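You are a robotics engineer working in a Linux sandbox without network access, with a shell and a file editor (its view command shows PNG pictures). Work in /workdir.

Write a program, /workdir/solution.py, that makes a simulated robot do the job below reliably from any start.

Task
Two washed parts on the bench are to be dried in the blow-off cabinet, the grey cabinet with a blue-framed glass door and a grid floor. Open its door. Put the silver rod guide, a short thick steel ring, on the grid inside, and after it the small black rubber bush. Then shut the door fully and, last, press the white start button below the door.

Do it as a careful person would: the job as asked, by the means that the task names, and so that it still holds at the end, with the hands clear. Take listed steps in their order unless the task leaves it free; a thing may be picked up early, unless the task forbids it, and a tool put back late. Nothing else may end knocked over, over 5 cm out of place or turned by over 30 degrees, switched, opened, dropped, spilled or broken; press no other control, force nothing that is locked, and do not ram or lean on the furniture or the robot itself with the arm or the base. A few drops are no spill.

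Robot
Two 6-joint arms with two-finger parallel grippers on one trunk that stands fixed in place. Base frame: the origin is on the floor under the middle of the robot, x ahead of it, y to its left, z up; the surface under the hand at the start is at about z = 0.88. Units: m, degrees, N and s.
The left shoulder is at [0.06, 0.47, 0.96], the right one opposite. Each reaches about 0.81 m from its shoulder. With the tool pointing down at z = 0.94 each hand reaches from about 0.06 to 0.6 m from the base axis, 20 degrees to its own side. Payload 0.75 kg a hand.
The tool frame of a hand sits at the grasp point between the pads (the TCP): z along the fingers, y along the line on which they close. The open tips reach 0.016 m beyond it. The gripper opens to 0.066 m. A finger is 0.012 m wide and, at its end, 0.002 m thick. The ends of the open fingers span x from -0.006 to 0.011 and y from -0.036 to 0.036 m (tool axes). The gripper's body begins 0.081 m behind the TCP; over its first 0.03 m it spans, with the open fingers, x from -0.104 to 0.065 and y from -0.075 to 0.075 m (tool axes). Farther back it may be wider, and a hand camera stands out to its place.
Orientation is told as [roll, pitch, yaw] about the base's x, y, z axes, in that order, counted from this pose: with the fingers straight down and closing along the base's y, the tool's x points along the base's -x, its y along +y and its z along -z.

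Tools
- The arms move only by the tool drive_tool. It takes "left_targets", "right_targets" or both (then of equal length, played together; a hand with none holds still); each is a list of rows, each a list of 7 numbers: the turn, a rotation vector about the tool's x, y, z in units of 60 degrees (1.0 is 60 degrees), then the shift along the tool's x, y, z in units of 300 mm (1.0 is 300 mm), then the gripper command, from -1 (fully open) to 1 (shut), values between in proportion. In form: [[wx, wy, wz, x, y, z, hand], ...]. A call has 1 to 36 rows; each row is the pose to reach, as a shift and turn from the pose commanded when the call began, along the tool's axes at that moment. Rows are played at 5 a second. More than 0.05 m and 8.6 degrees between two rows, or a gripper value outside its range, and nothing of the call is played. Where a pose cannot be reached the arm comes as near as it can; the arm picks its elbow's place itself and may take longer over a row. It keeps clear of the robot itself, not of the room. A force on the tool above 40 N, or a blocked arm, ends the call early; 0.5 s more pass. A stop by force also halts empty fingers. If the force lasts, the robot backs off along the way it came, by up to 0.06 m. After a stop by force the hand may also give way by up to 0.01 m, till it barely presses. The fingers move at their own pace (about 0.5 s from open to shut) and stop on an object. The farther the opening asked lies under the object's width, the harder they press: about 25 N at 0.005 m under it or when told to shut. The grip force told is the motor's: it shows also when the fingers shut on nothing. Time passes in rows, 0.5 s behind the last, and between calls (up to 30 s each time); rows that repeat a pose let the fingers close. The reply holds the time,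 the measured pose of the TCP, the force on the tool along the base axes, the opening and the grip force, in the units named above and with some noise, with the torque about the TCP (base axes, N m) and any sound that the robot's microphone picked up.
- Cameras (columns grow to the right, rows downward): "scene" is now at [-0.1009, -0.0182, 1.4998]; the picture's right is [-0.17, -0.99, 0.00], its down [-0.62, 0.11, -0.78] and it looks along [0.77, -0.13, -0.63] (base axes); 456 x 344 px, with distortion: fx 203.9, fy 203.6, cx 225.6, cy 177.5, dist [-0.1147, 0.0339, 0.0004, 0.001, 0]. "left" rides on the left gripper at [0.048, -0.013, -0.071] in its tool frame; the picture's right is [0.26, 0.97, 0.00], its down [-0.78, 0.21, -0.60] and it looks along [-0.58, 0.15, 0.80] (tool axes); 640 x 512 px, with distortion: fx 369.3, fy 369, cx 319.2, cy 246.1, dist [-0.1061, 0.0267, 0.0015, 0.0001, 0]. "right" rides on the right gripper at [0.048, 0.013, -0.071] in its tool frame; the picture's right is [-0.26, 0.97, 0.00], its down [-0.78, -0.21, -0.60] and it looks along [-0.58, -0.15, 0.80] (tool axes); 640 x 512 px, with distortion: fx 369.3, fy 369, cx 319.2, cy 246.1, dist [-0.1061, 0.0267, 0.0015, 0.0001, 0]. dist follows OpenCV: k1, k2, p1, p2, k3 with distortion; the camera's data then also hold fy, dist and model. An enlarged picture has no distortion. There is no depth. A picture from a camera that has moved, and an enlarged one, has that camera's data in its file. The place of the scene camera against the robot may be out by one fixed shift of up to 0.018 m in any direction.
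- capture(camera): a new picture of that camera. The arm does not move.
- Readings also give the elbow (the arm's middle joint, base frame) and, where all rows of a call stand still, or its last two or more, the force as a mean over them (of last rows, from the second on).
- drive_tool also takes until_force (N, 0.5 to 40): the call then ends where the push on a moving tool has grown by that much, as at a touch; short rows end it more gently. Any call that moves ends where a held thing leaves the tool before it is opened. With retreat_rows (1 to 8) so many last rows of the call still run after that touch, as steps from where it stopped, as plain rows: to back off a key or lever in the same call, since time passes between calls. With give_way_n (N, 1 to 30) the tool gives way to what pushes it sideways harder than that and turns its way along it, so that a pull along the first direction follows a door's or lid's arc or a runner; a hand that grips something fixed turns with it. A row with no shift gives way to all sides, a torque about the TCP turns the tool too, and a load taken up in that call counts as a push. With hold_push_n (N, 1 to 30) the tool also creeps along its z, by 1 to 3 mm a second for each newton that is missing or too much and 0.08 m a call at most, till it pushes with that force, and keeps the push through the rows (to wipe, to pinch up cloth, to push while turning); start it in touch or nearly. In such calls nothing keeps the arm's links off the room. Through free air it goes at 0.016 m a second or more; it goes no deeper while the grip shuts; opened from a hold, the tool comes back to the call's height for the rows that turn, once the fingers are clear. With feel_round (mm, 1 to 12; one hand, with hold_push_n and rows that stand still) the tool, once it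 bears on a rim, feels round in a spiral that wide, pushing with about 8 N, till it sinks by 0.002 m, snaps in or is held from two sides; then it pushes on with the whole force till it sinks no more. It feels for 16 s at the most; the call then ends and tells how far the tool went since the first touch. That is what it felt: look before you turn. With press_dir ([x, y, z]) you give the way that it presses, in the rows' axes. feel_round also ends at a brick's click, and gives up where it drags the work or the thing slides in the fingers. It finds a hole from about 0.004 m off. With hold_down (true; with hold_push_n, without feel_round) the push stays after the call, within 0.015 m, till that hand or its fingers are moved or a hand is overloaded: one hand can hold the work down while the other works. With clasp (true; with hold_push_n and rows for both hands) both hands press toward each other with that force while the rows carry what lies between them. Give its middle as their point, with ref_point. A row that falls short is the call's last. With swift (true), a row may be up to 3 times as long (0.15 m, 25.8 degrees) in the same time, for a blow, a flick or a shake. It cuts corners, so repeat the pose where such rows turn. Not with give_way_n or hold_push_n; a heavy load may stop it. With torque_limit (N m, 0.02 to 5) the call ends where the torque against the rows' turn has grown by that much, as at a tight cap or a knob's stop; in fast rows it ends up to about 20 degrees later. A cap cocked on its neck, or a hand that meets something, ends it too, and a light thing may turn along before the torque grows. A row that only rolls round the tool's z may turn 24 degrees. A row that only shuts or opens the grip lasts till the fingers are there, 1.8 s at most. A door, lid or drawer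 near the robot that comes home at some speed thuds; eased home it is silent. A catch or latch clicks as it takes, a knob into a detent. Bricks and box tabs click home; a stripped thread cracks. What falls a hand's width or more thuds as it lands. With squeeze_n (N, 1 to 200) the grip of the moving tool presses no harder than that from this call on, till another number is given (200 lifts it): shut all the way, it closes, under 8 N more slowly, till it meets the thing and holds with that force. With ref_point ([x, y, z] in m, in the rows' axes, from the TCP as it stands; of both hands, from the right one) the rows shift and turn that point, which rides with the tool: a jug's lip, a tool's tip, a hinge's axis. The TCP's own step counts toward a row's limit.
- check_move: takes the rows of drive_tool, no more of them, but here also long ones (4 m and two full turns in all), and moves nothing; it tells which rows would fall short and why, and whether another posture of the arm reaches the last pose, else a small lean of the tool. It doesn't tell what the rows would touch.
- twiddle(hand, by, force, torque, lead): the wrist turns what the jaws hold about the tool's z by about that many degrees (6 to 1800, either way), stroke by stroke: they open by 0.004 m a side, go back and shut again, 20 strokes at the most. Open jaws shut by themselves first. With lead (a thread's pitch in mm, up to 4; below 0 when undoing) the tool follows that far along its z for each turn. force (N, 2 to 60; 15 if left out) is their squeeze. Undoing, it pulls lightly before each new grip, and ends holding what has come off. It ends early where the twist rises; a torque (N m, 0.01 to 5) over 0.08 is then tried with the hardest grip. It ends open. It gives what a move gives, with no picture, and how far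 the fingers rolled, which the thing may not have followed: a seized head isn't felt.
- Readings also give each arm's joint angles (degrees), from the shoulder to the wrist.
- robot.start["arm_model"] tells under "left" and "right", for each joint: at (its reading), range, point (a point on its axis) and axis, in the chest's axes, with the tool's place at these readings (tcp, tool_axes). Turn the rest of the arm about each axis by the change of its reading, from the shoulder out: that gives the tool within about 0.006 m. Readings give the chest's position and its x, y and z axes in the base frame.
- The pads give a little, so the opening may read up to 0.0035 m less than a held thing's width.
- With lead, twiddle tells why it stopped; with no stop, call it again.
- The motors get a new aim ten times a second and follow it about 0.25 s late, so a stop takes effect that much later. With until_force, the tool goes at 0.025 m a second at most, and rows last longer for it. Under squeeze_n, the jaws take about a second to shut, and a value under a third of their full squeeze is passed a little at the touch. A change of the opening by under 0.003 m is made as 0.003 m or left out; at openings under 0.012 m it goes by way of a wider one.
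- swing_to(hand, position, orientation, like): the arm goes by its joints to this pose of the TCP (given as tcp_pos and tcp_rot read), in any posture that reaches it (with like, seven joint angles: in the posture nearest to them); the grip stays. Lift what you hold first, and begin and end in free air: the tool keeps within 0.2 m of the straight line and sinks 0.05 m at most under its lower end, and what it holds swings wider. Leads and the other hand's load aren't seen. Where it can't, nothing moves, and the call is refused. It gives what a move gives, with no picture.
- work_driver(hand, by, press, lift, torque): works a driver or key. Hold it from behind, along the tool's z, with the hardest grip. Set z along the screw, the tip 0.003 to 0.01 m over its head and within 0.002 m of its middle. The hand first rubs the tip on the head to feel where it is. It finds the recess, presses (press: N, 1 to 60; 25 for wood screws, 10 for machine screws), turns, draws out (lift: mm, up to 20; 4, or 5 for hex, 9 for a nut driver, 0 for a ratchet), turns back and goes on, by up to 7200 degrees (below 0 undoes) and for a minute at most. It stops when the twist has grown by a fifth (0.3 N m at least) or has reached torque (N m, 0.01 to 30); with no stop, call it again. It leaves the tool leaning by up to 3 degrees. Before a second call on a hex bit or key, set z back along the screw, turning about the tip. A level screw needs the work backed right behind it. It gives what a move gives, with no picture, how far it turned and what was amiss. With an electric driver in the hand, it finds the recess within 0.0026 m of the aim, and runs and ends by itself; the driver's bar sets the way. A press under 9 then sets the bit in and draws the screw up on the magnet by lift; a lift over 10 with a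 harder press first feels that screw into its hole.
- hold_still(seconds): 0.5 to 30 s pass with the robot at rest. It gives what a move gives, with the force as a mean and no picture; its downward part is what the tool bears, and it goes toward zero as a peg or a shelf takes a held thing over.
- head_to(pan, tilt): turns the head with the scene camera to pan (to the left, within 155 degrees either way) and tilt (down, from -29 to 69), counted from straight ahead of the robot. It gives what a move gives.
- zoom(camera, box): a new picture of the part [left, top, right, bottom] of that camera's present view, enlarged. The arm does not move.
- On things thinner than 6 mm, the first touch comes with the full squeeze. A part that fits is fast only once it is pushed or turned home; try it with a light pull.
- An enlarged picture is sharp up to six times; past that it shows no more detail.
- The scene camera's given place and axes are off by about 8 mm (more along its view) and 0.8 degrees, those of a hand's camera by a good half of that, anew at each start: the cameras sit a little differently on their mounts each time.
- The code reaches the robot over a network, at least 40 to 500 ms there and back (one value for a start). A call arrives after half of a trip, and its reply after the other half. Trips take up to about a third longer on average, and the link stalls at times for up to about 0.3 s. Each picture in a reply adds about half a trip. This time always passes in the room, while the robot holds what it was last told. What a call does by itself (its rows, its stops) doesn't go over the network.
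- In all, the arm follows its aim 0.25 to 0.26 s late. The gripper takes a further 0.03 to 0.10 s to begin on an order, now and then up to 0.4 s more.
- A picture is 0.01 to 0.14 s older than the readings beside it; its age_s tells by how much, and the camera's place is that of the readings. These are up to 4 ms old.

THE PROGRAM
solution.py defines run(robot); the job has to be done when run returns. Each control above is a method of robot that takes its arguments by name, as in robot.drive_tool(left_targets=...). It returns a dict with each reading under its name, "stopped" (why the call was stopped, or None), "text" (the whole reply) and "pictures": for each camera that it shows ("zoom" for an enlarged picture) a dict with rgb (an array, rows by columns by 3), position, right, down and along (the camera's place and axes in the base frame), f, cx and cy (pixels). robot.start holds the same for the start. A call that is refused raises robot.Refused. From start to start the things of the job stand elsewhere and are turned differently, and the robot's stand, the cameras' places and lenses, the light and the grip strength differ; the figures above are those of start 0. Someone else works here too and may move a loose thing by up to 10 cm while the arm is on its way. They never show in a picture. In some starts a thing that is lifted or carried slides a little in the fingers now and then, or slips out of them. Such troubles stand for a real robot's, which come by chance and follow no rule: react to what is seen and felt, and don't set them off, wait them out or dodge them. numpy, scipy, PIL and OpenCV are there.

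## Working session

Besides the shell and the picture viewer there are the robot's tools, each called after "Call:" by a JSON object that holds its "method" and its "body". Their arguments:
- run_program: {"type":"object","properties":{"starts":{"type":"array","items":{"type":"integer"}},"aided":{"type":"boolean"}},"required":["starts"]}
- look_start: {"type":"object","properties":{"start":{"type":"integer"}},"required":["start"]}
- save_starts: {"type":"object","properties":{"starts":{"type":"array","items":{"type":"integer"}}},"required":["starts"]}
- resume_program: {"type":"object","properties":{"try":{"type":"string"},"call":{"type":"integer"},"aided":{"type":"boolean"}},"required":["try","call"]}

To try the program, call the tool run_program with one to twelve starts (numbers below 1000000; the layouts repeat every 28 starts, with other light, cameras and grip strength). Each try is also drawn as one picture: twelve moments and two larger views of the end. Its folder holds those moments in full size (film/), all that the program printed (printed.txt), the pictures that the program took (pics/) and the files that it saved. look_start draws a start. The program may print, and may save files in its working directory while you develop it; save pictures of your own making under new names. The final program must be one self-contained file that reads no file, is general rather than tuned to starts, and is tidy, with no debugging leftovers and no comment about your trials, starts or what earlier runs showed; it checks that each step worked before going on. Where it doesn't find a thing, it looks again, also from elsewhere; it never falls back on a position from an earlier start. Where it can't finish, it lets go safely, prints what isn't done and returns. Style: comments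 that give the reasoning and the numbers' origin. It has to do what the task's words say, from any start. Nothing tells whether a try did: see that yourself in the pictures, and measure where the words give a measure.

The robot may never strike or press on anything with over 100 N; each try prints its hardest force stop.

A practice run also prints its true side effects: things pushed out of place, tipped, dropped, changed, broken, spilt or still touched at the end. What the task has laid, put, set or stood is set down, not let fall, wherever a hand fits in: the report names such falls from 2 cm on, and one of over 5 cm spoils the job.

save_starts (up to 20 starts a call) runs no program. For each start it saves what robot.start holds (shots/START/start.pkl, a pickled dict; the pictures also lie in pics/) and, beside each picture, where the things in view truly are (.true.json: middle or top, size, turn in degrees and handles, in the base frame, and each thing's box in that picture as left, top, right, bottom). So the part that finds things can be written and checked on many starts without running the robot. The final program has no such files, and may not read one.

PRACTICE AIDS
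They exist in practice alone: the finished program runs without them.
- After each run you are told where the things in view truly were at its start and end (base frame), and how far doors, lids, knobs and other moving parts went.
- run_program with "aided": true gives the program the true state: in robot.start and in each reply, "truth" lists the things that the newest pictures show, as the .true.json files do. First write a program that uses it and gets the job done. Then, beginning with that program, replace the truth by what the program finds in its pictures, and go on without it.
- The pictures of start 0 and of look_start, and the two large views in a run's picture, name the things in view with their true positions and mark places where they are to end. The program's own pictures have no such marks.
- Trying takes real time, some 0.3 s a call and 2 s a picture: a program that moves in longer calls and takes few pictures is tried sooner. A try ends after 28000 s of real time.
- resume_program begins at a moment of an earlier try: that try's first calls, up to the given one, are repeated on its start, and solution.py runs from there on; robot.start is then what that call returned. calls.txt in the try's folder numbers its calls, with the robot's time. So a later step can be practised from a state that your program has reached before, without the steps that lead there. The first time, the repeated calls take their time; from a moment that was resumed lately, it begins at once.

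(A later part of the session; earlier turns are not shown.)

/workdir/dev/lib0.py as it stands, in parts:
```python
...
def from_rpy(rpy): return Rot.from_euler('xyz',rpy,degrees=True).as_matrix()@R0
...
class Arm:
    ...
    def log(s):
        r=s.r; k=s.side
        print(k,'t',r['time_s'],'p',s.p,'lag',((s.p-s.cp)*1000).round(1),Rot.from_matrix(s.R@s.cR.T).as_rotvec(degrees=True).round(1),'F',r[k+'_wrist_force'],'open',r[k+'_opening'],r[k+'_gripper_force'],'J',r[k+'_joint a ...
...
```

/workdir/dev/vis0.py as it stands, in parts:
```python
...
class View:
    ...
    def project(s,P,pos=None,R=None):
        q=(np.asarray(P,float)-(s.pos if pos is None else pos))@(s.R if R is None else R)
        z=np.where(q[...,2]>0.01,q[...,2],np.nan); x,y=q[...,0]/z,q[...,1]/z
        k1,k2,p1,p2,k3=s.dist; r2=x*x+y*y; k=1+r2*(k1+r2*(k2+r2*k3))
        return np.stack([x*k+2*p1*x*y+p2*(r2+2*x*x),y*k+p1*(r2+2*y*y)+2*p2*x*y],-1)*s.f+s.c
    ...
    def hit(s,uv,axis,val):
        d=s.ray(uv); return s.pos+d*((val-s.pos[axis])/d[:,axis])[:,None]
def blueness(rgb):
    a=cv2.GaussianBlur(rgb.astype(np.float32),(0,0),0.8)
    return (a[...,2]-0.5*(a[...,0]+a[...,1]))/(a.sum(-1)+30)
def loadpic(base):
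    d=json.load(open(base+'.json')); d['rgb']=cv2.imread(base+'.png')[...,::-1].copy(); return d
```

```bash
cd /workdir/dev; cat > ba.py <<'E'
from vis0 import *
np.set_printoptions(precision=4,suppress=True,linewidth=170)
# params: y0,y1,z0,z1,s,t,xp,py0,py1,pz0,pz1,s2
names='y0 y1 z0 z1 s t xp py0 py1 pz0 pz1 s2'.split()
M0=np.array([-0.0,-0.418,1.004,1.32,0.045,0.018,-0.002,-0.108,-0.308,0.887,0.994,0.045])
def rect(x0,x1,ya,yb,za,zb,sign,n=24):
    u=np.linspace(0.04,0.96,n); F=[];N=[];T=[]
    for a,b,nn in (((ya,za),(yb,za),(0,0,-1)),((ya,zb),(yb,zb),(0,0,1)),((ya,za),(ya,zb),(0,1,0)),((yb,za),(yb,zb),(0,-1,0))):
        a=np.array(a);b=np.array(b); p=a+u[:,None]*(b-a)
        F.append(np.c_[np.full(n,x0),p]); N.append(np.tile(np.array(nn)*sign,(n,1))); T.append(np.tile(np.r_[0,(b-a)/np.linalg.norm(b-a)],(n,1)))
    F=np.vstack(F); return F,F+[x1-x0,0,0],np.vstack(N),np.vstack(T)
def model(m):
    y0,y1,z0,z1,s,t,xp,a,b,c,d,s2=m
    parts=[rect(0,t,y0,y1,z0,z1,1),rect(0,t,y0-s,y1+s,z0+s2,z1-s2,-1),rect(xp,xp+0.002,a,b,c,d,1,16)]
    return [np.vstack(k) for k in zip(*parts)]
def posed(v,x): return v.pos+x[:3],Rot.from_rotvec(x[3:]).as_matrix()@v.R
def measure(v,o,x,m,rng):
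    F,B,N,T=model(m); pos,R=posed(v,x); pr=lambda P:v.project(P+o,pos,R)
    f=pr(F); t=pr(F+T*.002)-f; n=np.c_[t[:,1],-t[:,0]]; n/=np.linalg.norm(n,axis=1,keepdims=True)
    n*=np.sign(((pr(F+N*.002)-f)*n).sum(1))[:,None]
    b=pr(B); back=((b-f)*n).sum(1)>0; c=np.where(back[:,None],b,f)
    k=np.arange(-rng-2,rng+2.01,0.5); q=np.nan_to_num(c[:,None]+k[None,:,None]*n[:,None],nan=-99)
    prof=map_coordinates(v.blue,[q[...,1],q[...,0]],order=1,cval=np.nan)
    g=np.nan_to_num(prof[:,:-6]-prof[:,6:],nan=0); kk=k[3:-3]
    i=(g*(1-0.5*(kk/(rng+1))**2)).argmax(1).clip(1,len(kk)-2); j=np.arange(len(c))
    a0,a1,a2=g[j,i-1],g[j,i],g[j,i+1]; off=kk[i]+0.5*np.clip((a0-a2)/(2*np.minimum(a0-2*a1+a2,-1e-6)),-1,1)
    ok=a1>0.07
    return ok,back,c+off[:,None]*n,n
def resid(v,o,x,m,ms):
    ok,back,uv,n=ms; F,B,_,_=model(m); pos,R=posed(v,x)
    return np.nan_to_num(((v.project(np.where(back[:,None],B,F)+o,pos,R)-uv)*n).sum(1)[ok])
FING=[np.array([[0,320],[200,200],[228,235],[185,512],[0,512]]),np.array([[420,145],[640,170],[640,512],[560,512],[420,195]])]
def prep(v,hand):
    v.blue=blueness(v.rgb)
    if hand:
        m=np.zeros(v.blue.shape,np.uint8); cv2.fillPoly(m,FING,1); v.blue[cv2.dilate(m,np.ones((15,15)))>0]=np.nan
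def track(v,o,m,sig,rngs=(30,20,10,5,3,3)):
    x=np.zeros(6)
    for rng in rngs:
        ms=measure(v,o,x,m,rng)
        x=least_squares(lambda x:np.r_[resid(v,o,x,m,ms),x/sig],x,loss='soft_l1' if rng>5 else 'cauchy',f_scale=max(0.7,rng/8),x_scale=sig).x
    return x,ms
def pivot(T): return np.r_[next(t for t in T if t['name']=='blow-off cabinet door')['pivot'][:2],0]
SIG=np.r_[[.015]*3,[.05]*3]
if __name__=='__main__':
    L=pickle.load(open('/workdir/runs/004_start8/log.pkl','rb')); o=np.array([.475,.108,0]); V=[]
    for e in L:
        if e['tag'] in('cab','a','b','c','d','button','e','f','handle'):
            v=View(e['pic']); prep(v,e['cam']=='right'); V.append((v,o,e['tag']))
    v=View(loadpic('/workdir/runs/003_start3/pics/001_zoom')); prep(v,0); V.append((v,np.array([.425,.208,0]),'z3'))
    m=M0.copy()
    for it in range(2):
        X=[track(v,o,m,SIG) for v,o,_ in V]
        def res(z):
            mm=z[:12]; return np.concatenate([resid(v,o,z[12+6*i:18+6*i],mm,X[i][1]) for i,(v,o,_) in enumerate(V)]+[z[12:]/np.tile(SIG,len(V)),(mm-M0)[[2,3]]/1e-5,[(mm[7]+mm[8]+0.416)/1e-5]])
        r=least_squares(res,np.r_[m,np.concatenate([x for x,_ in X])],loss='cauchy',f_scale=0.7,x_scale=0.01); m=r.x[:12]
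        print(dict(zip(names,m.round(4).tolist())))
    for i,(v,o,t) in enumerate(V):
        x=r.x[12+6*i:18+6*i]; e=resid(v,o,x,m,X[i][1]); print(t,(x[:3]*1000).round(1),np.degrees(x[3:]).round(2),len(e),np.median(abs(e)).round(2))
E
time python3 ba.py
```

```text
{'y0': 0.0017, 'y1': -0.4183, 'z0': 1.004, 'z1': 1.32, 's': 0.0441, 't': 0.0122, 'xp': -0.0035, 'py0': -0.1089, 'py1': -0.3071, 'pz0': 0.8881, 'pz1': 0.9926, 's2': 0.0449}
{'y0': 0.0018, 'y1': -0.4187, 'z0': 1.004, 'z1': 1.32, 's': 0.0439, 't': 0.013, 'xp': -0.0031, 'py0': -0.1087, 'py1': -0.3073, 'pz0': 0.8874, 'pz1': 0.9922, 's2': 0.0444}
cab [-4.9 -6.5  5.4] [0.44 0.69 0.38] 241 0.21
a [-7.5 -4.7  8.8] [2.33 1.33 1.2 ] 87 0.3
b [-17.8  -2.7   0.4] [1.15 1.34 1.44] 132 0.17
handle [-15.3  -4.3   0.7] [ 1.61 -0.24  1.47] 75 0.35
c [-17.2   0.4  -0.2] [0.73 2.01 1.5 ] 122 0.15
d [-17.1  -0.8   2.3] [1.48 1.94 1.29] 63 0.21
button [-17.8   1.4  -4.1] [0.87 1.49 0.35] 52 0.25
e [-13.6  -2.8   1.2] [ 2.17 -0.85 -0.01] 75 0.2
f [-11.7  -4.7   4.5] [2.33 0.12 1.27] 45 0.35
z3 [10.8  2.2 11.2] [0.56 0.31 0.95] 239 0.22
real	0m11.684s
user	0m14.982s
sys	0m0.064s
```

```bash
cd /workdir/dev; cat > t2.py <<'E'
from ba import *
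from lib0 import from_rpy
M=np.array([0.002,-0.418,1.004,1.32,0.045,0.014,-0.003,-0.108,-0.308,0.8875,0.9925,0.045])
X=[];tiles=[]
for s in range(28):
    d=pickle.load(open(f'/workdir/shots/{s}/start.pkl','rb')); T=json.load(open(f'/workdir/shots/{s}/pics/000_scene.true.json'))['things']
    v=View(d['pictures']['scene']); prep(v,0); x,ms=track(v,pivot(T),M,SIG,(10,6,4,2,2)); X.append(np.r_[x[:3]*1000,np.degrees(x[3:])])
    h=View(d['pictures']['right']); R=from_rpy(d['right_tcp_rot']); p=np.array(d['right_tcp_pos'])
    if s<10: print(s,X[-1].round(1),v.pos,v.f,'| hand',((h.pos-p)@R).round(4),(R.T@h.R[:,2]).round(3),h.f,h.c,h.rgb.shape)
    im=h.rgb.copy(); im=(255*(im/255.)**0.55).astype(np.uint8)
    for y in(-.033,.033):
        for xx in(-.006,.011):
            uv=h.project(p+R@[xx,y,.016]); cv2.circle(im,tuple(uv.round().astype(int)),2,(255,0,0),-1)
    if s<8: tiles.append(im[100:330,100:560])
X=np.array(X); print(X.mean(0),X.std(0))
cv2.imwrite('/workdir/pics/a.png',np.vstack([np.hstack(tiles[:4]),np.hstack(tiles[4:])])[...,::-1])
E
python3 t2.py
```

```text
0 [ 1.1 -0.9 12.  -0.2  1.4  0. ] [-0.1009 -0.0182  1.4998] [203.9 203.6] | hand [ 0.0485  0.0132 -0.0711] [-0.575 -0.152  0.804] [369.3 369. ] [319.2 246.1] (512, 640, 3)
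1 [ 0.9 -3.  16.9 -0.5  0.9 -0.1] [-0.1032 -0.0042  1.4928] [198.6 198.3] | hand [ 0.0476  0.013  -0.0712] [-0.577 -0.153  0.802] [369.3 369. ] [319.2 246.1] (512, 640, 3)
2 [22.5 -4.6 14.6 -0.5  0.5  0.3] [-0.0919  0.0026  1.5174] [208.5 208.2] | hand [ 0.0475  0.0134 -0.0711] [-0.577 -0.153  0.803] [369.3 369. ] [319.2 246.1] (512, 640, 3)
3 [13.   6.9 14.2  0.4  0.7  0.7] [-0.1052 -0.0091  1.4901] [261.6 261.2] | hand [ 0.0476  0.0139 -0.0713] [-0.577 -0.153  0.802] [369.3 369. ] [319.2 246.1] (512, 640, 3)
4 [-11.1 -17.3  18.3  -0.1   1.6  -0.1] [-0.1032 -0.0024  1.4928] [206.6 206.3] | hand [ 0.0471  0.012  -0.071 ] [-0.577 -0.152  0.803] [369.3 369. ] [319.2 246.1] (512, 640, 3)
5 [ -3.4 -16.1  25.5   0.7   1.7  -0.6] [-0.0985  0.014   1.5032] [249.2 248.8] | hand [ 0.0473  0.0122 -0.0712] [-0.577 -0.154  0.802] [369.3 369. ] [319.2 246.1] (512, 640, 3)
6 [  6.7 -23.6  17.4   0.6   0.1   0.1] [-0.1007 -0.0013  1.497 ] [230.6 230.3] | hand [ 0.047   0.0124 -0.0712] [-0.576 -0.154  0.803] [369.3 369. ] [319.2 246.1] (512, 640, 3)
7 [-15.8  -9.5  27.3  -0.5   1.   -0.4] [-0.0989  0.0081  1.5012] [218.  217.7] | hand [ 0.0473  0.0119 -0.0712] [-0.578 -0.153  0.801] [369.3 369. ] [319.2 246.1] (512, 640, 3)
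8 [-0.2 -5.  14.9  0.4  1.7  0.3] [-0.1037 -0.0108  1.4928] [214.6 214.3] | hand [ 0.0474  0.0117 -0.0712] [-0.575 -0.152  0.804] [369.3 369. ] [319.2 246.1] (512, 640, 3)
9 [-3.3 -2.2 34.5 -0.5  2.4 -0.7] [-0.1002  0.0002  1.4979] [241.  240.7] | hand [ 0.048   0.0118 -0.0709] [-0.577 -0.152  0.803] [369.3 369. ] [319.2 246.1] (512, 640, 3)
[ 0.8137 -2.3509 18.2687  0.0271  1.1618  0.1005] [10.6004  8.324   7.4424  0.484   0.6701  0.4344]
```

View /workdir/pics/a.png

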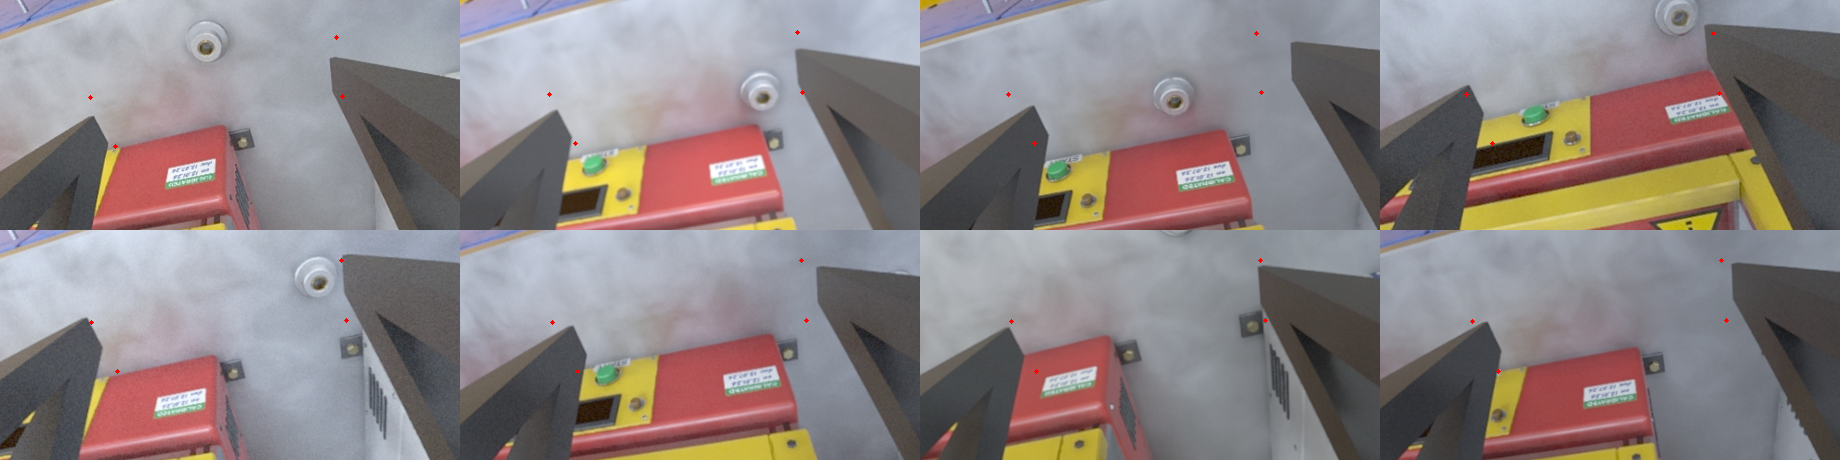

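```bash
cd /workdir/dev; cat > fing.py <<'E'
from vis0 import *
from lib0 import from_rpy
np.set_printoptions(precision=4,suppress=True,linewidth=170)
def toolview(d,pic,side='right'):
    h=View(pic); R=from_rpy(d[side+'_tcp_rot']); p=np.array(d[side+'_tcp_pos'])
    h.pos=(h.pos-p)@R; h.R=R.T@h.R
    h.img=np.log(cv2.GaussianBlur(h.rgb.max(2).astype(np.float32),(0,0),1.0)+15); return h
def outline(V):
    P=[];T=[];N=[]
    for sg in(1,-1):
        W=V*[1,sg,1]
        for a,b,n,nn in((W[0],W[1],14,[1,0,0]),(W[1],W[2],6,[0,0,1]),(W[2],W[3],14,[-1,0,0])):
            u=np.linspace(.15,.85,n)[:,None]; P.append(a+u*(b-a)); T.append(np.tile((b-a)/np.linalg.norm(b-a)*sg,(n,1)))
    return np.vstack(P),np.vstack(T)
def posed(v,x): return v.pos+x[:3],Rot.from_rotvec(x[3:]).as_matrix()@v.R
def geom(v,x,V):
    P,T=outline(V); pos,R=posed(v,x); f=v.project(P,pos,R); t=v.project(P+T*.001,pos,R)-f
    n=np.c_[-t[:,1],t[:,0]]; return f,n/np.linalg.norm(n,axis=1,keepdims=True)
def samp(img,q): return map_coordinates(img,[q[...,1],q[...,0]],order=1,mode='nearest')
def measure(v,x,V,rng,shift=0):
    c,n=geom(v,x,V); c=c+shift
    k=np.arange(-rng-2,rng+2.01,0.5); prof=samp(v.img,c[:,None]+k[None,:,None]*n[:,None])
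    g=prof[:,6:]-prof[:,:-6]; kk=k[3:-3]
    i=(g*(1-0.5*(kk/(rng+1))**2)).argmax(1); j=np.arange(len(c))
    return g[j,i]>0.2,c+kk[i][:,None]*n,n
def resid(v,x,V,ms):
    ok,uv,n=ms; return ((v.project(outline(V)[0],*posed(v,x))-uv)*n).sum(1)[ok]
SIG=np.r_[[.003]*3,[.006]*3]
def track(v,V):
    x=np.zeros(6); c,n=geom(v,x,V); S=np.mgrid[-60:61:3,-60:61:3].reshape(2,-1).T
    sc=np.clip(samp(v.img,S[:,None]+c+7*n)-samp(v.img,S[:,None]+c-7*n),-.5,.5).mean(1); sh=S[sc.argmax()]
    for rng in(14,8,4,3):
        ms=measure(v,x,V,rng,sh); sh=0
        x=least_squares(lambda x:np.r_[resid(v,x,V,ms),x/SIG],x,loss='soft_l1',f_scale=1 if rng<10 else 5,x_scale=SIG).x
    return x,ms
if __name__=='__main__':
    H=[]
    for s in range(28):
        d=pickle.load(open(f'/workdir/shots/{s}/start.pkl','rb')); H.append(toolview(d,d['pictures']['right']))
    h=H[0]
    B,C,D=h.hit([[192,216],[208,245],[172,450]],1,-.033); print(B,C,D); print(h.hit([[432,166],[432,190],[540,420]],1,.033))
    A=h.hit([[60,283]],0,B[0])[0]; print(A,h.hit([[600,183]],0,B[0]))
    V=np.array([A,B,C,D])*[1,-1,1]; V00=V.copy()
    for it in range(3):
        X=[track(h,V) for h in H]
        def res(z):
            W=z[:12].reshape(4,3); return np.concatenate([resid(h,z[12+6*i:18+6*i],W,X[i][1]) for i,h in enumerate(H)]+[z[12:]/np.tile(SIG,28),(W[1:,1]-.033)/1e-4,[(W[0,2]-V00[0,2])/1e-4,(W[3,2]-V00[3,2])/1e-4]])
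        r=least_squares(res,np.r_[V.ravel(),np.concatenate([x for x,_ in X])],loss='soft_l1',x_scale=0.003,max_nfev=12); V=r.x[:12].reshape(4,3); print(V.round(4).tolist())
    Z=r.x[12:].reshape(28,6); print(Z.std(0),Z.mean(0))
    print([(round(float(np.median(abs(resid(h,Z[i],V,X[i][1])))),2),int(X[i][1][0].sum())) for i,h in enumerate(H)])
    tiles=[]
    for i in range(8):
        im=(255*(H[i].rgb/255.)**0.55).astype(np.uint8)
        for uv in geom(H[i],Z[i],V)[0]: cv2.circle(im,tuple(uv.round().astype(int)),1,(255,0,0),-1)
        tiles.append(im[100:400,100:560])
    cv2.imwrite('/workdir/pics/a.png',np.vstack([np.hstack(tiles[:4]),np.hstack(tiles[4:])])[...,::-1])
E
time python3 fing.py
```

```text
[ 0.0072 -0.033   0.0122] [-0.0029 -0.033   0.0124] [-0.0144 -0.033  -0.0397]
[[-0.0011  0.033   0.0247]
 [-0.0108  0.033   0.0281]
 [-0.0139  0.033  -0.0431]]
[ 0.0072 -0.0652 -0.0057] [[ 0.0072  0.0562 -0.0124]]
[[0.0074, 0.0583, -0.0053], [0.009, 0.0323, 0.0126], [-0.0016, 0.033, 0.0144], [-0.0161, 0.034, -0.0397]]
[[0.0145, 0.0417, -0.0054], [0.0107, 0.0325, 0.0176], [-0.0, 0.033, 0.0193], [-0.015, 0.0343, -0.0397]]
[[0.013, 0.0421, -0.0057], [0.008, 0.033, 0.0178], [-0.0019, 0.0326, 0.0172], [-0.0195, 0.0368, -0.0397]]
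[0.0032 0.0032 0.0037 0.0053 0.0043 0.0072] [ 0.0004 -0.0007 -0.0007 -0.0038 -0.0003  0.0004]
[(0.1, 68), (0.09, 66), (0.16, 66), (0.14, 65), (0.12, 68), (0.13, 66), (0.15, 68), (0.11, 68), (0.15, 68), (0.12, 66), (0.11, 65), (0.1, 67), (0.12, 68), (0.13, 66), (0.11, 64), (0.1, 65), (0.13, 66), (0.15, 64), (0.17, 66), (0.12, 68), (0.18, 47), (0.08, 66), (0.13, 66), (0.12, 65), (0.1, 65), (0.18, 46), (0.13, 65), (0.1, 66)]
real	0m19.279s
user	0m22.016s
sys	0m0.191s
```

View /workdir/pics/a.png

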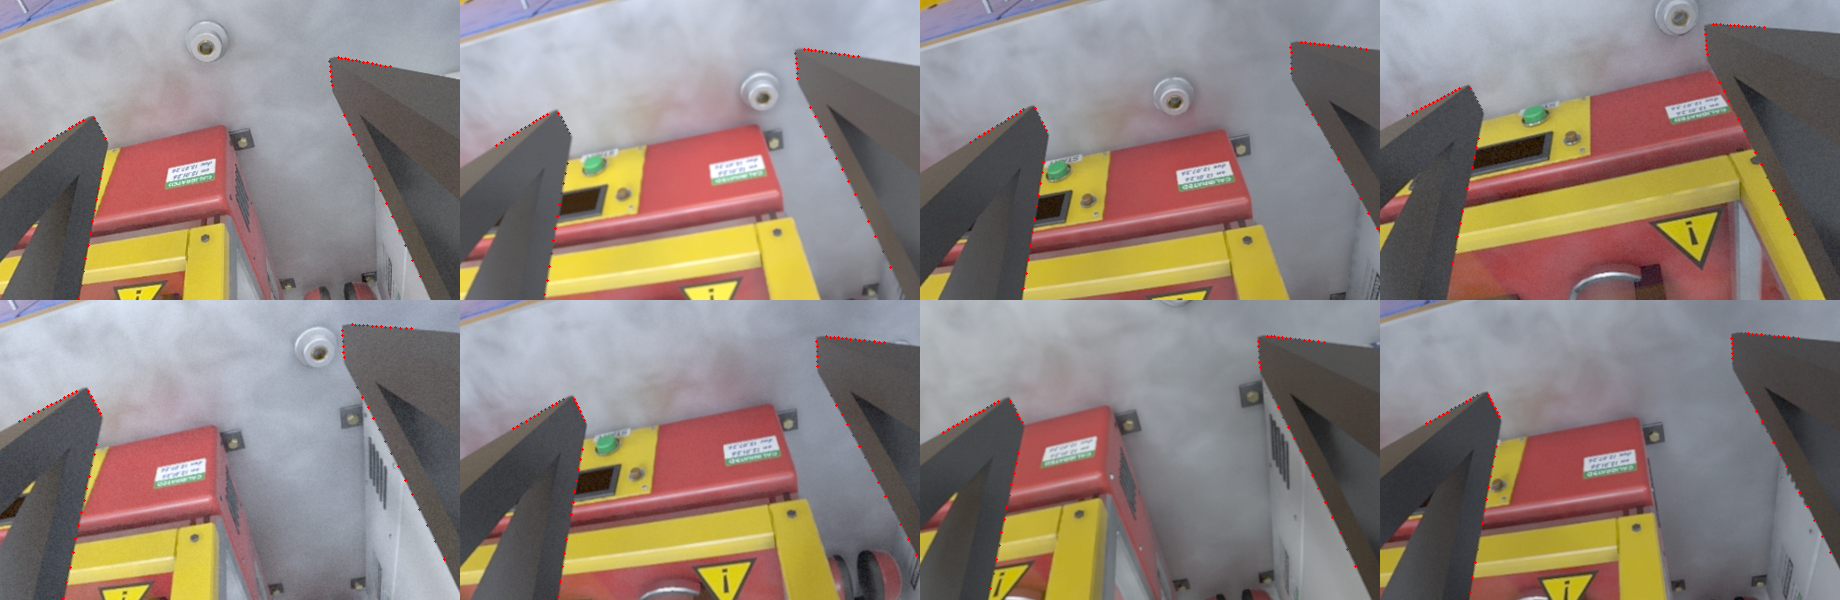

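```bash
cd /workdir/dev; cat > t3.py <<'E'
from fing import *
H=[]
for s in range(28):
    d=pickle.load(open(f'/workdir/shots/{s}/start.pkl','rb')); H.append(toolview(d,d['pictures']['right']))
V=np.array([[0.013, 0.0421, -0.0057], [0.008, 0.033, 0.0165], [-0.002, 0.033, 0.016], [-0.016, 0.033, -0.0397]]); V00=V.copy()
for it in range(3):
    X=[track(h,V) for h in H]
    def res(z):
        W=z[:12].reshape(4,3); Z=z[12:].reshape(28,6)
        return np.concatenate([np.clip(resid(h,Z[i],W,X[i][1]),-3,3) for i,h in enumerate(H)]+[z[12:]/np.tile(SIG,28),(W[2:,1]-.033)/1e-5,[(W[1,1]-.033)/1e-4,(W[0,2]-V00[0,2])/1e-5,(W[3,2]-V00[3,2])/1e-5,(W[2,2]-.016)/1e-4,(W[1,2]-.016)/2e-4]])
    r=least_squares(res,np.r_[V.ravel(),np.concatenate([x for x,_ in X])],x_scale=0.003,max_nfev=15); V=r.x[:12].reshape(4,3); print(V.round(4).tolist(),r.cost)
Z=r.x[12:].reshape(28,6); print(Z.std(0),Z.mean(0))
print([(round(float(np.median(abs(resid(h,Z[i],V,X[i][1])))),2)) for i,h in enumerate(H)])
E
python3 t3.py; cd /workdir/runs/004_start8/pics; python3 - <<'E'
import cv2,numpy as np
a=cv2.imread('034_zoom.png')[30:330,280:580]; b=cv2.imread('041_zoom.png')[70:370,270:570]
b=(255*(b/255.)**0.5).astype(np.uint8)
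cv2.imwrite('/workdir/pics/a.png',cv2.resize(np.hstack([a,b]),None,fx=2,fy=2,interpolation=cv2.INTER_CUBIC))
E
```

```text
[[0.0134, 0.0365, -0.0057], [0.0074, 0.0327, 0.0158], [-0.0031, 0.033, 0.0162], [-0.0126, 0.033, -0.0397]] 550.8707678385559
[[0.014, 0.036, -0.0057], [0.0076, 0.0328, 0.0158], [-0.0029, 0.033, 0.0161], [-0.0121, 0.033, -0.0397]] 441.3880674484653
[[0.0142, 0.0356, -0.0057], [0.0077, 0.0328, 0.0158], [-0.0028, 0.033, 0.0161], [-0.012, 0.033, -0.0397]] 458.7752348042869
[0.0029 0.0025 0.004  0.0075 0.0058 0.0075] [-0.     -0.0024 -0.0024 -0.0194 -0.0006 -0.0024]
[0.15, 0.14, 0.06, 0.29, 0.08, 0.07, 0.09, 0.1, 0.11, 0.3, 0.1, 0.34, 0.21, 0.27, 0.13, 0.15, 0.08, 0.31, 0.15, 0.22, 0.09, 0.11, 0.08, 0.15, 0.07, 0.42, 0.11, 0.18]
```

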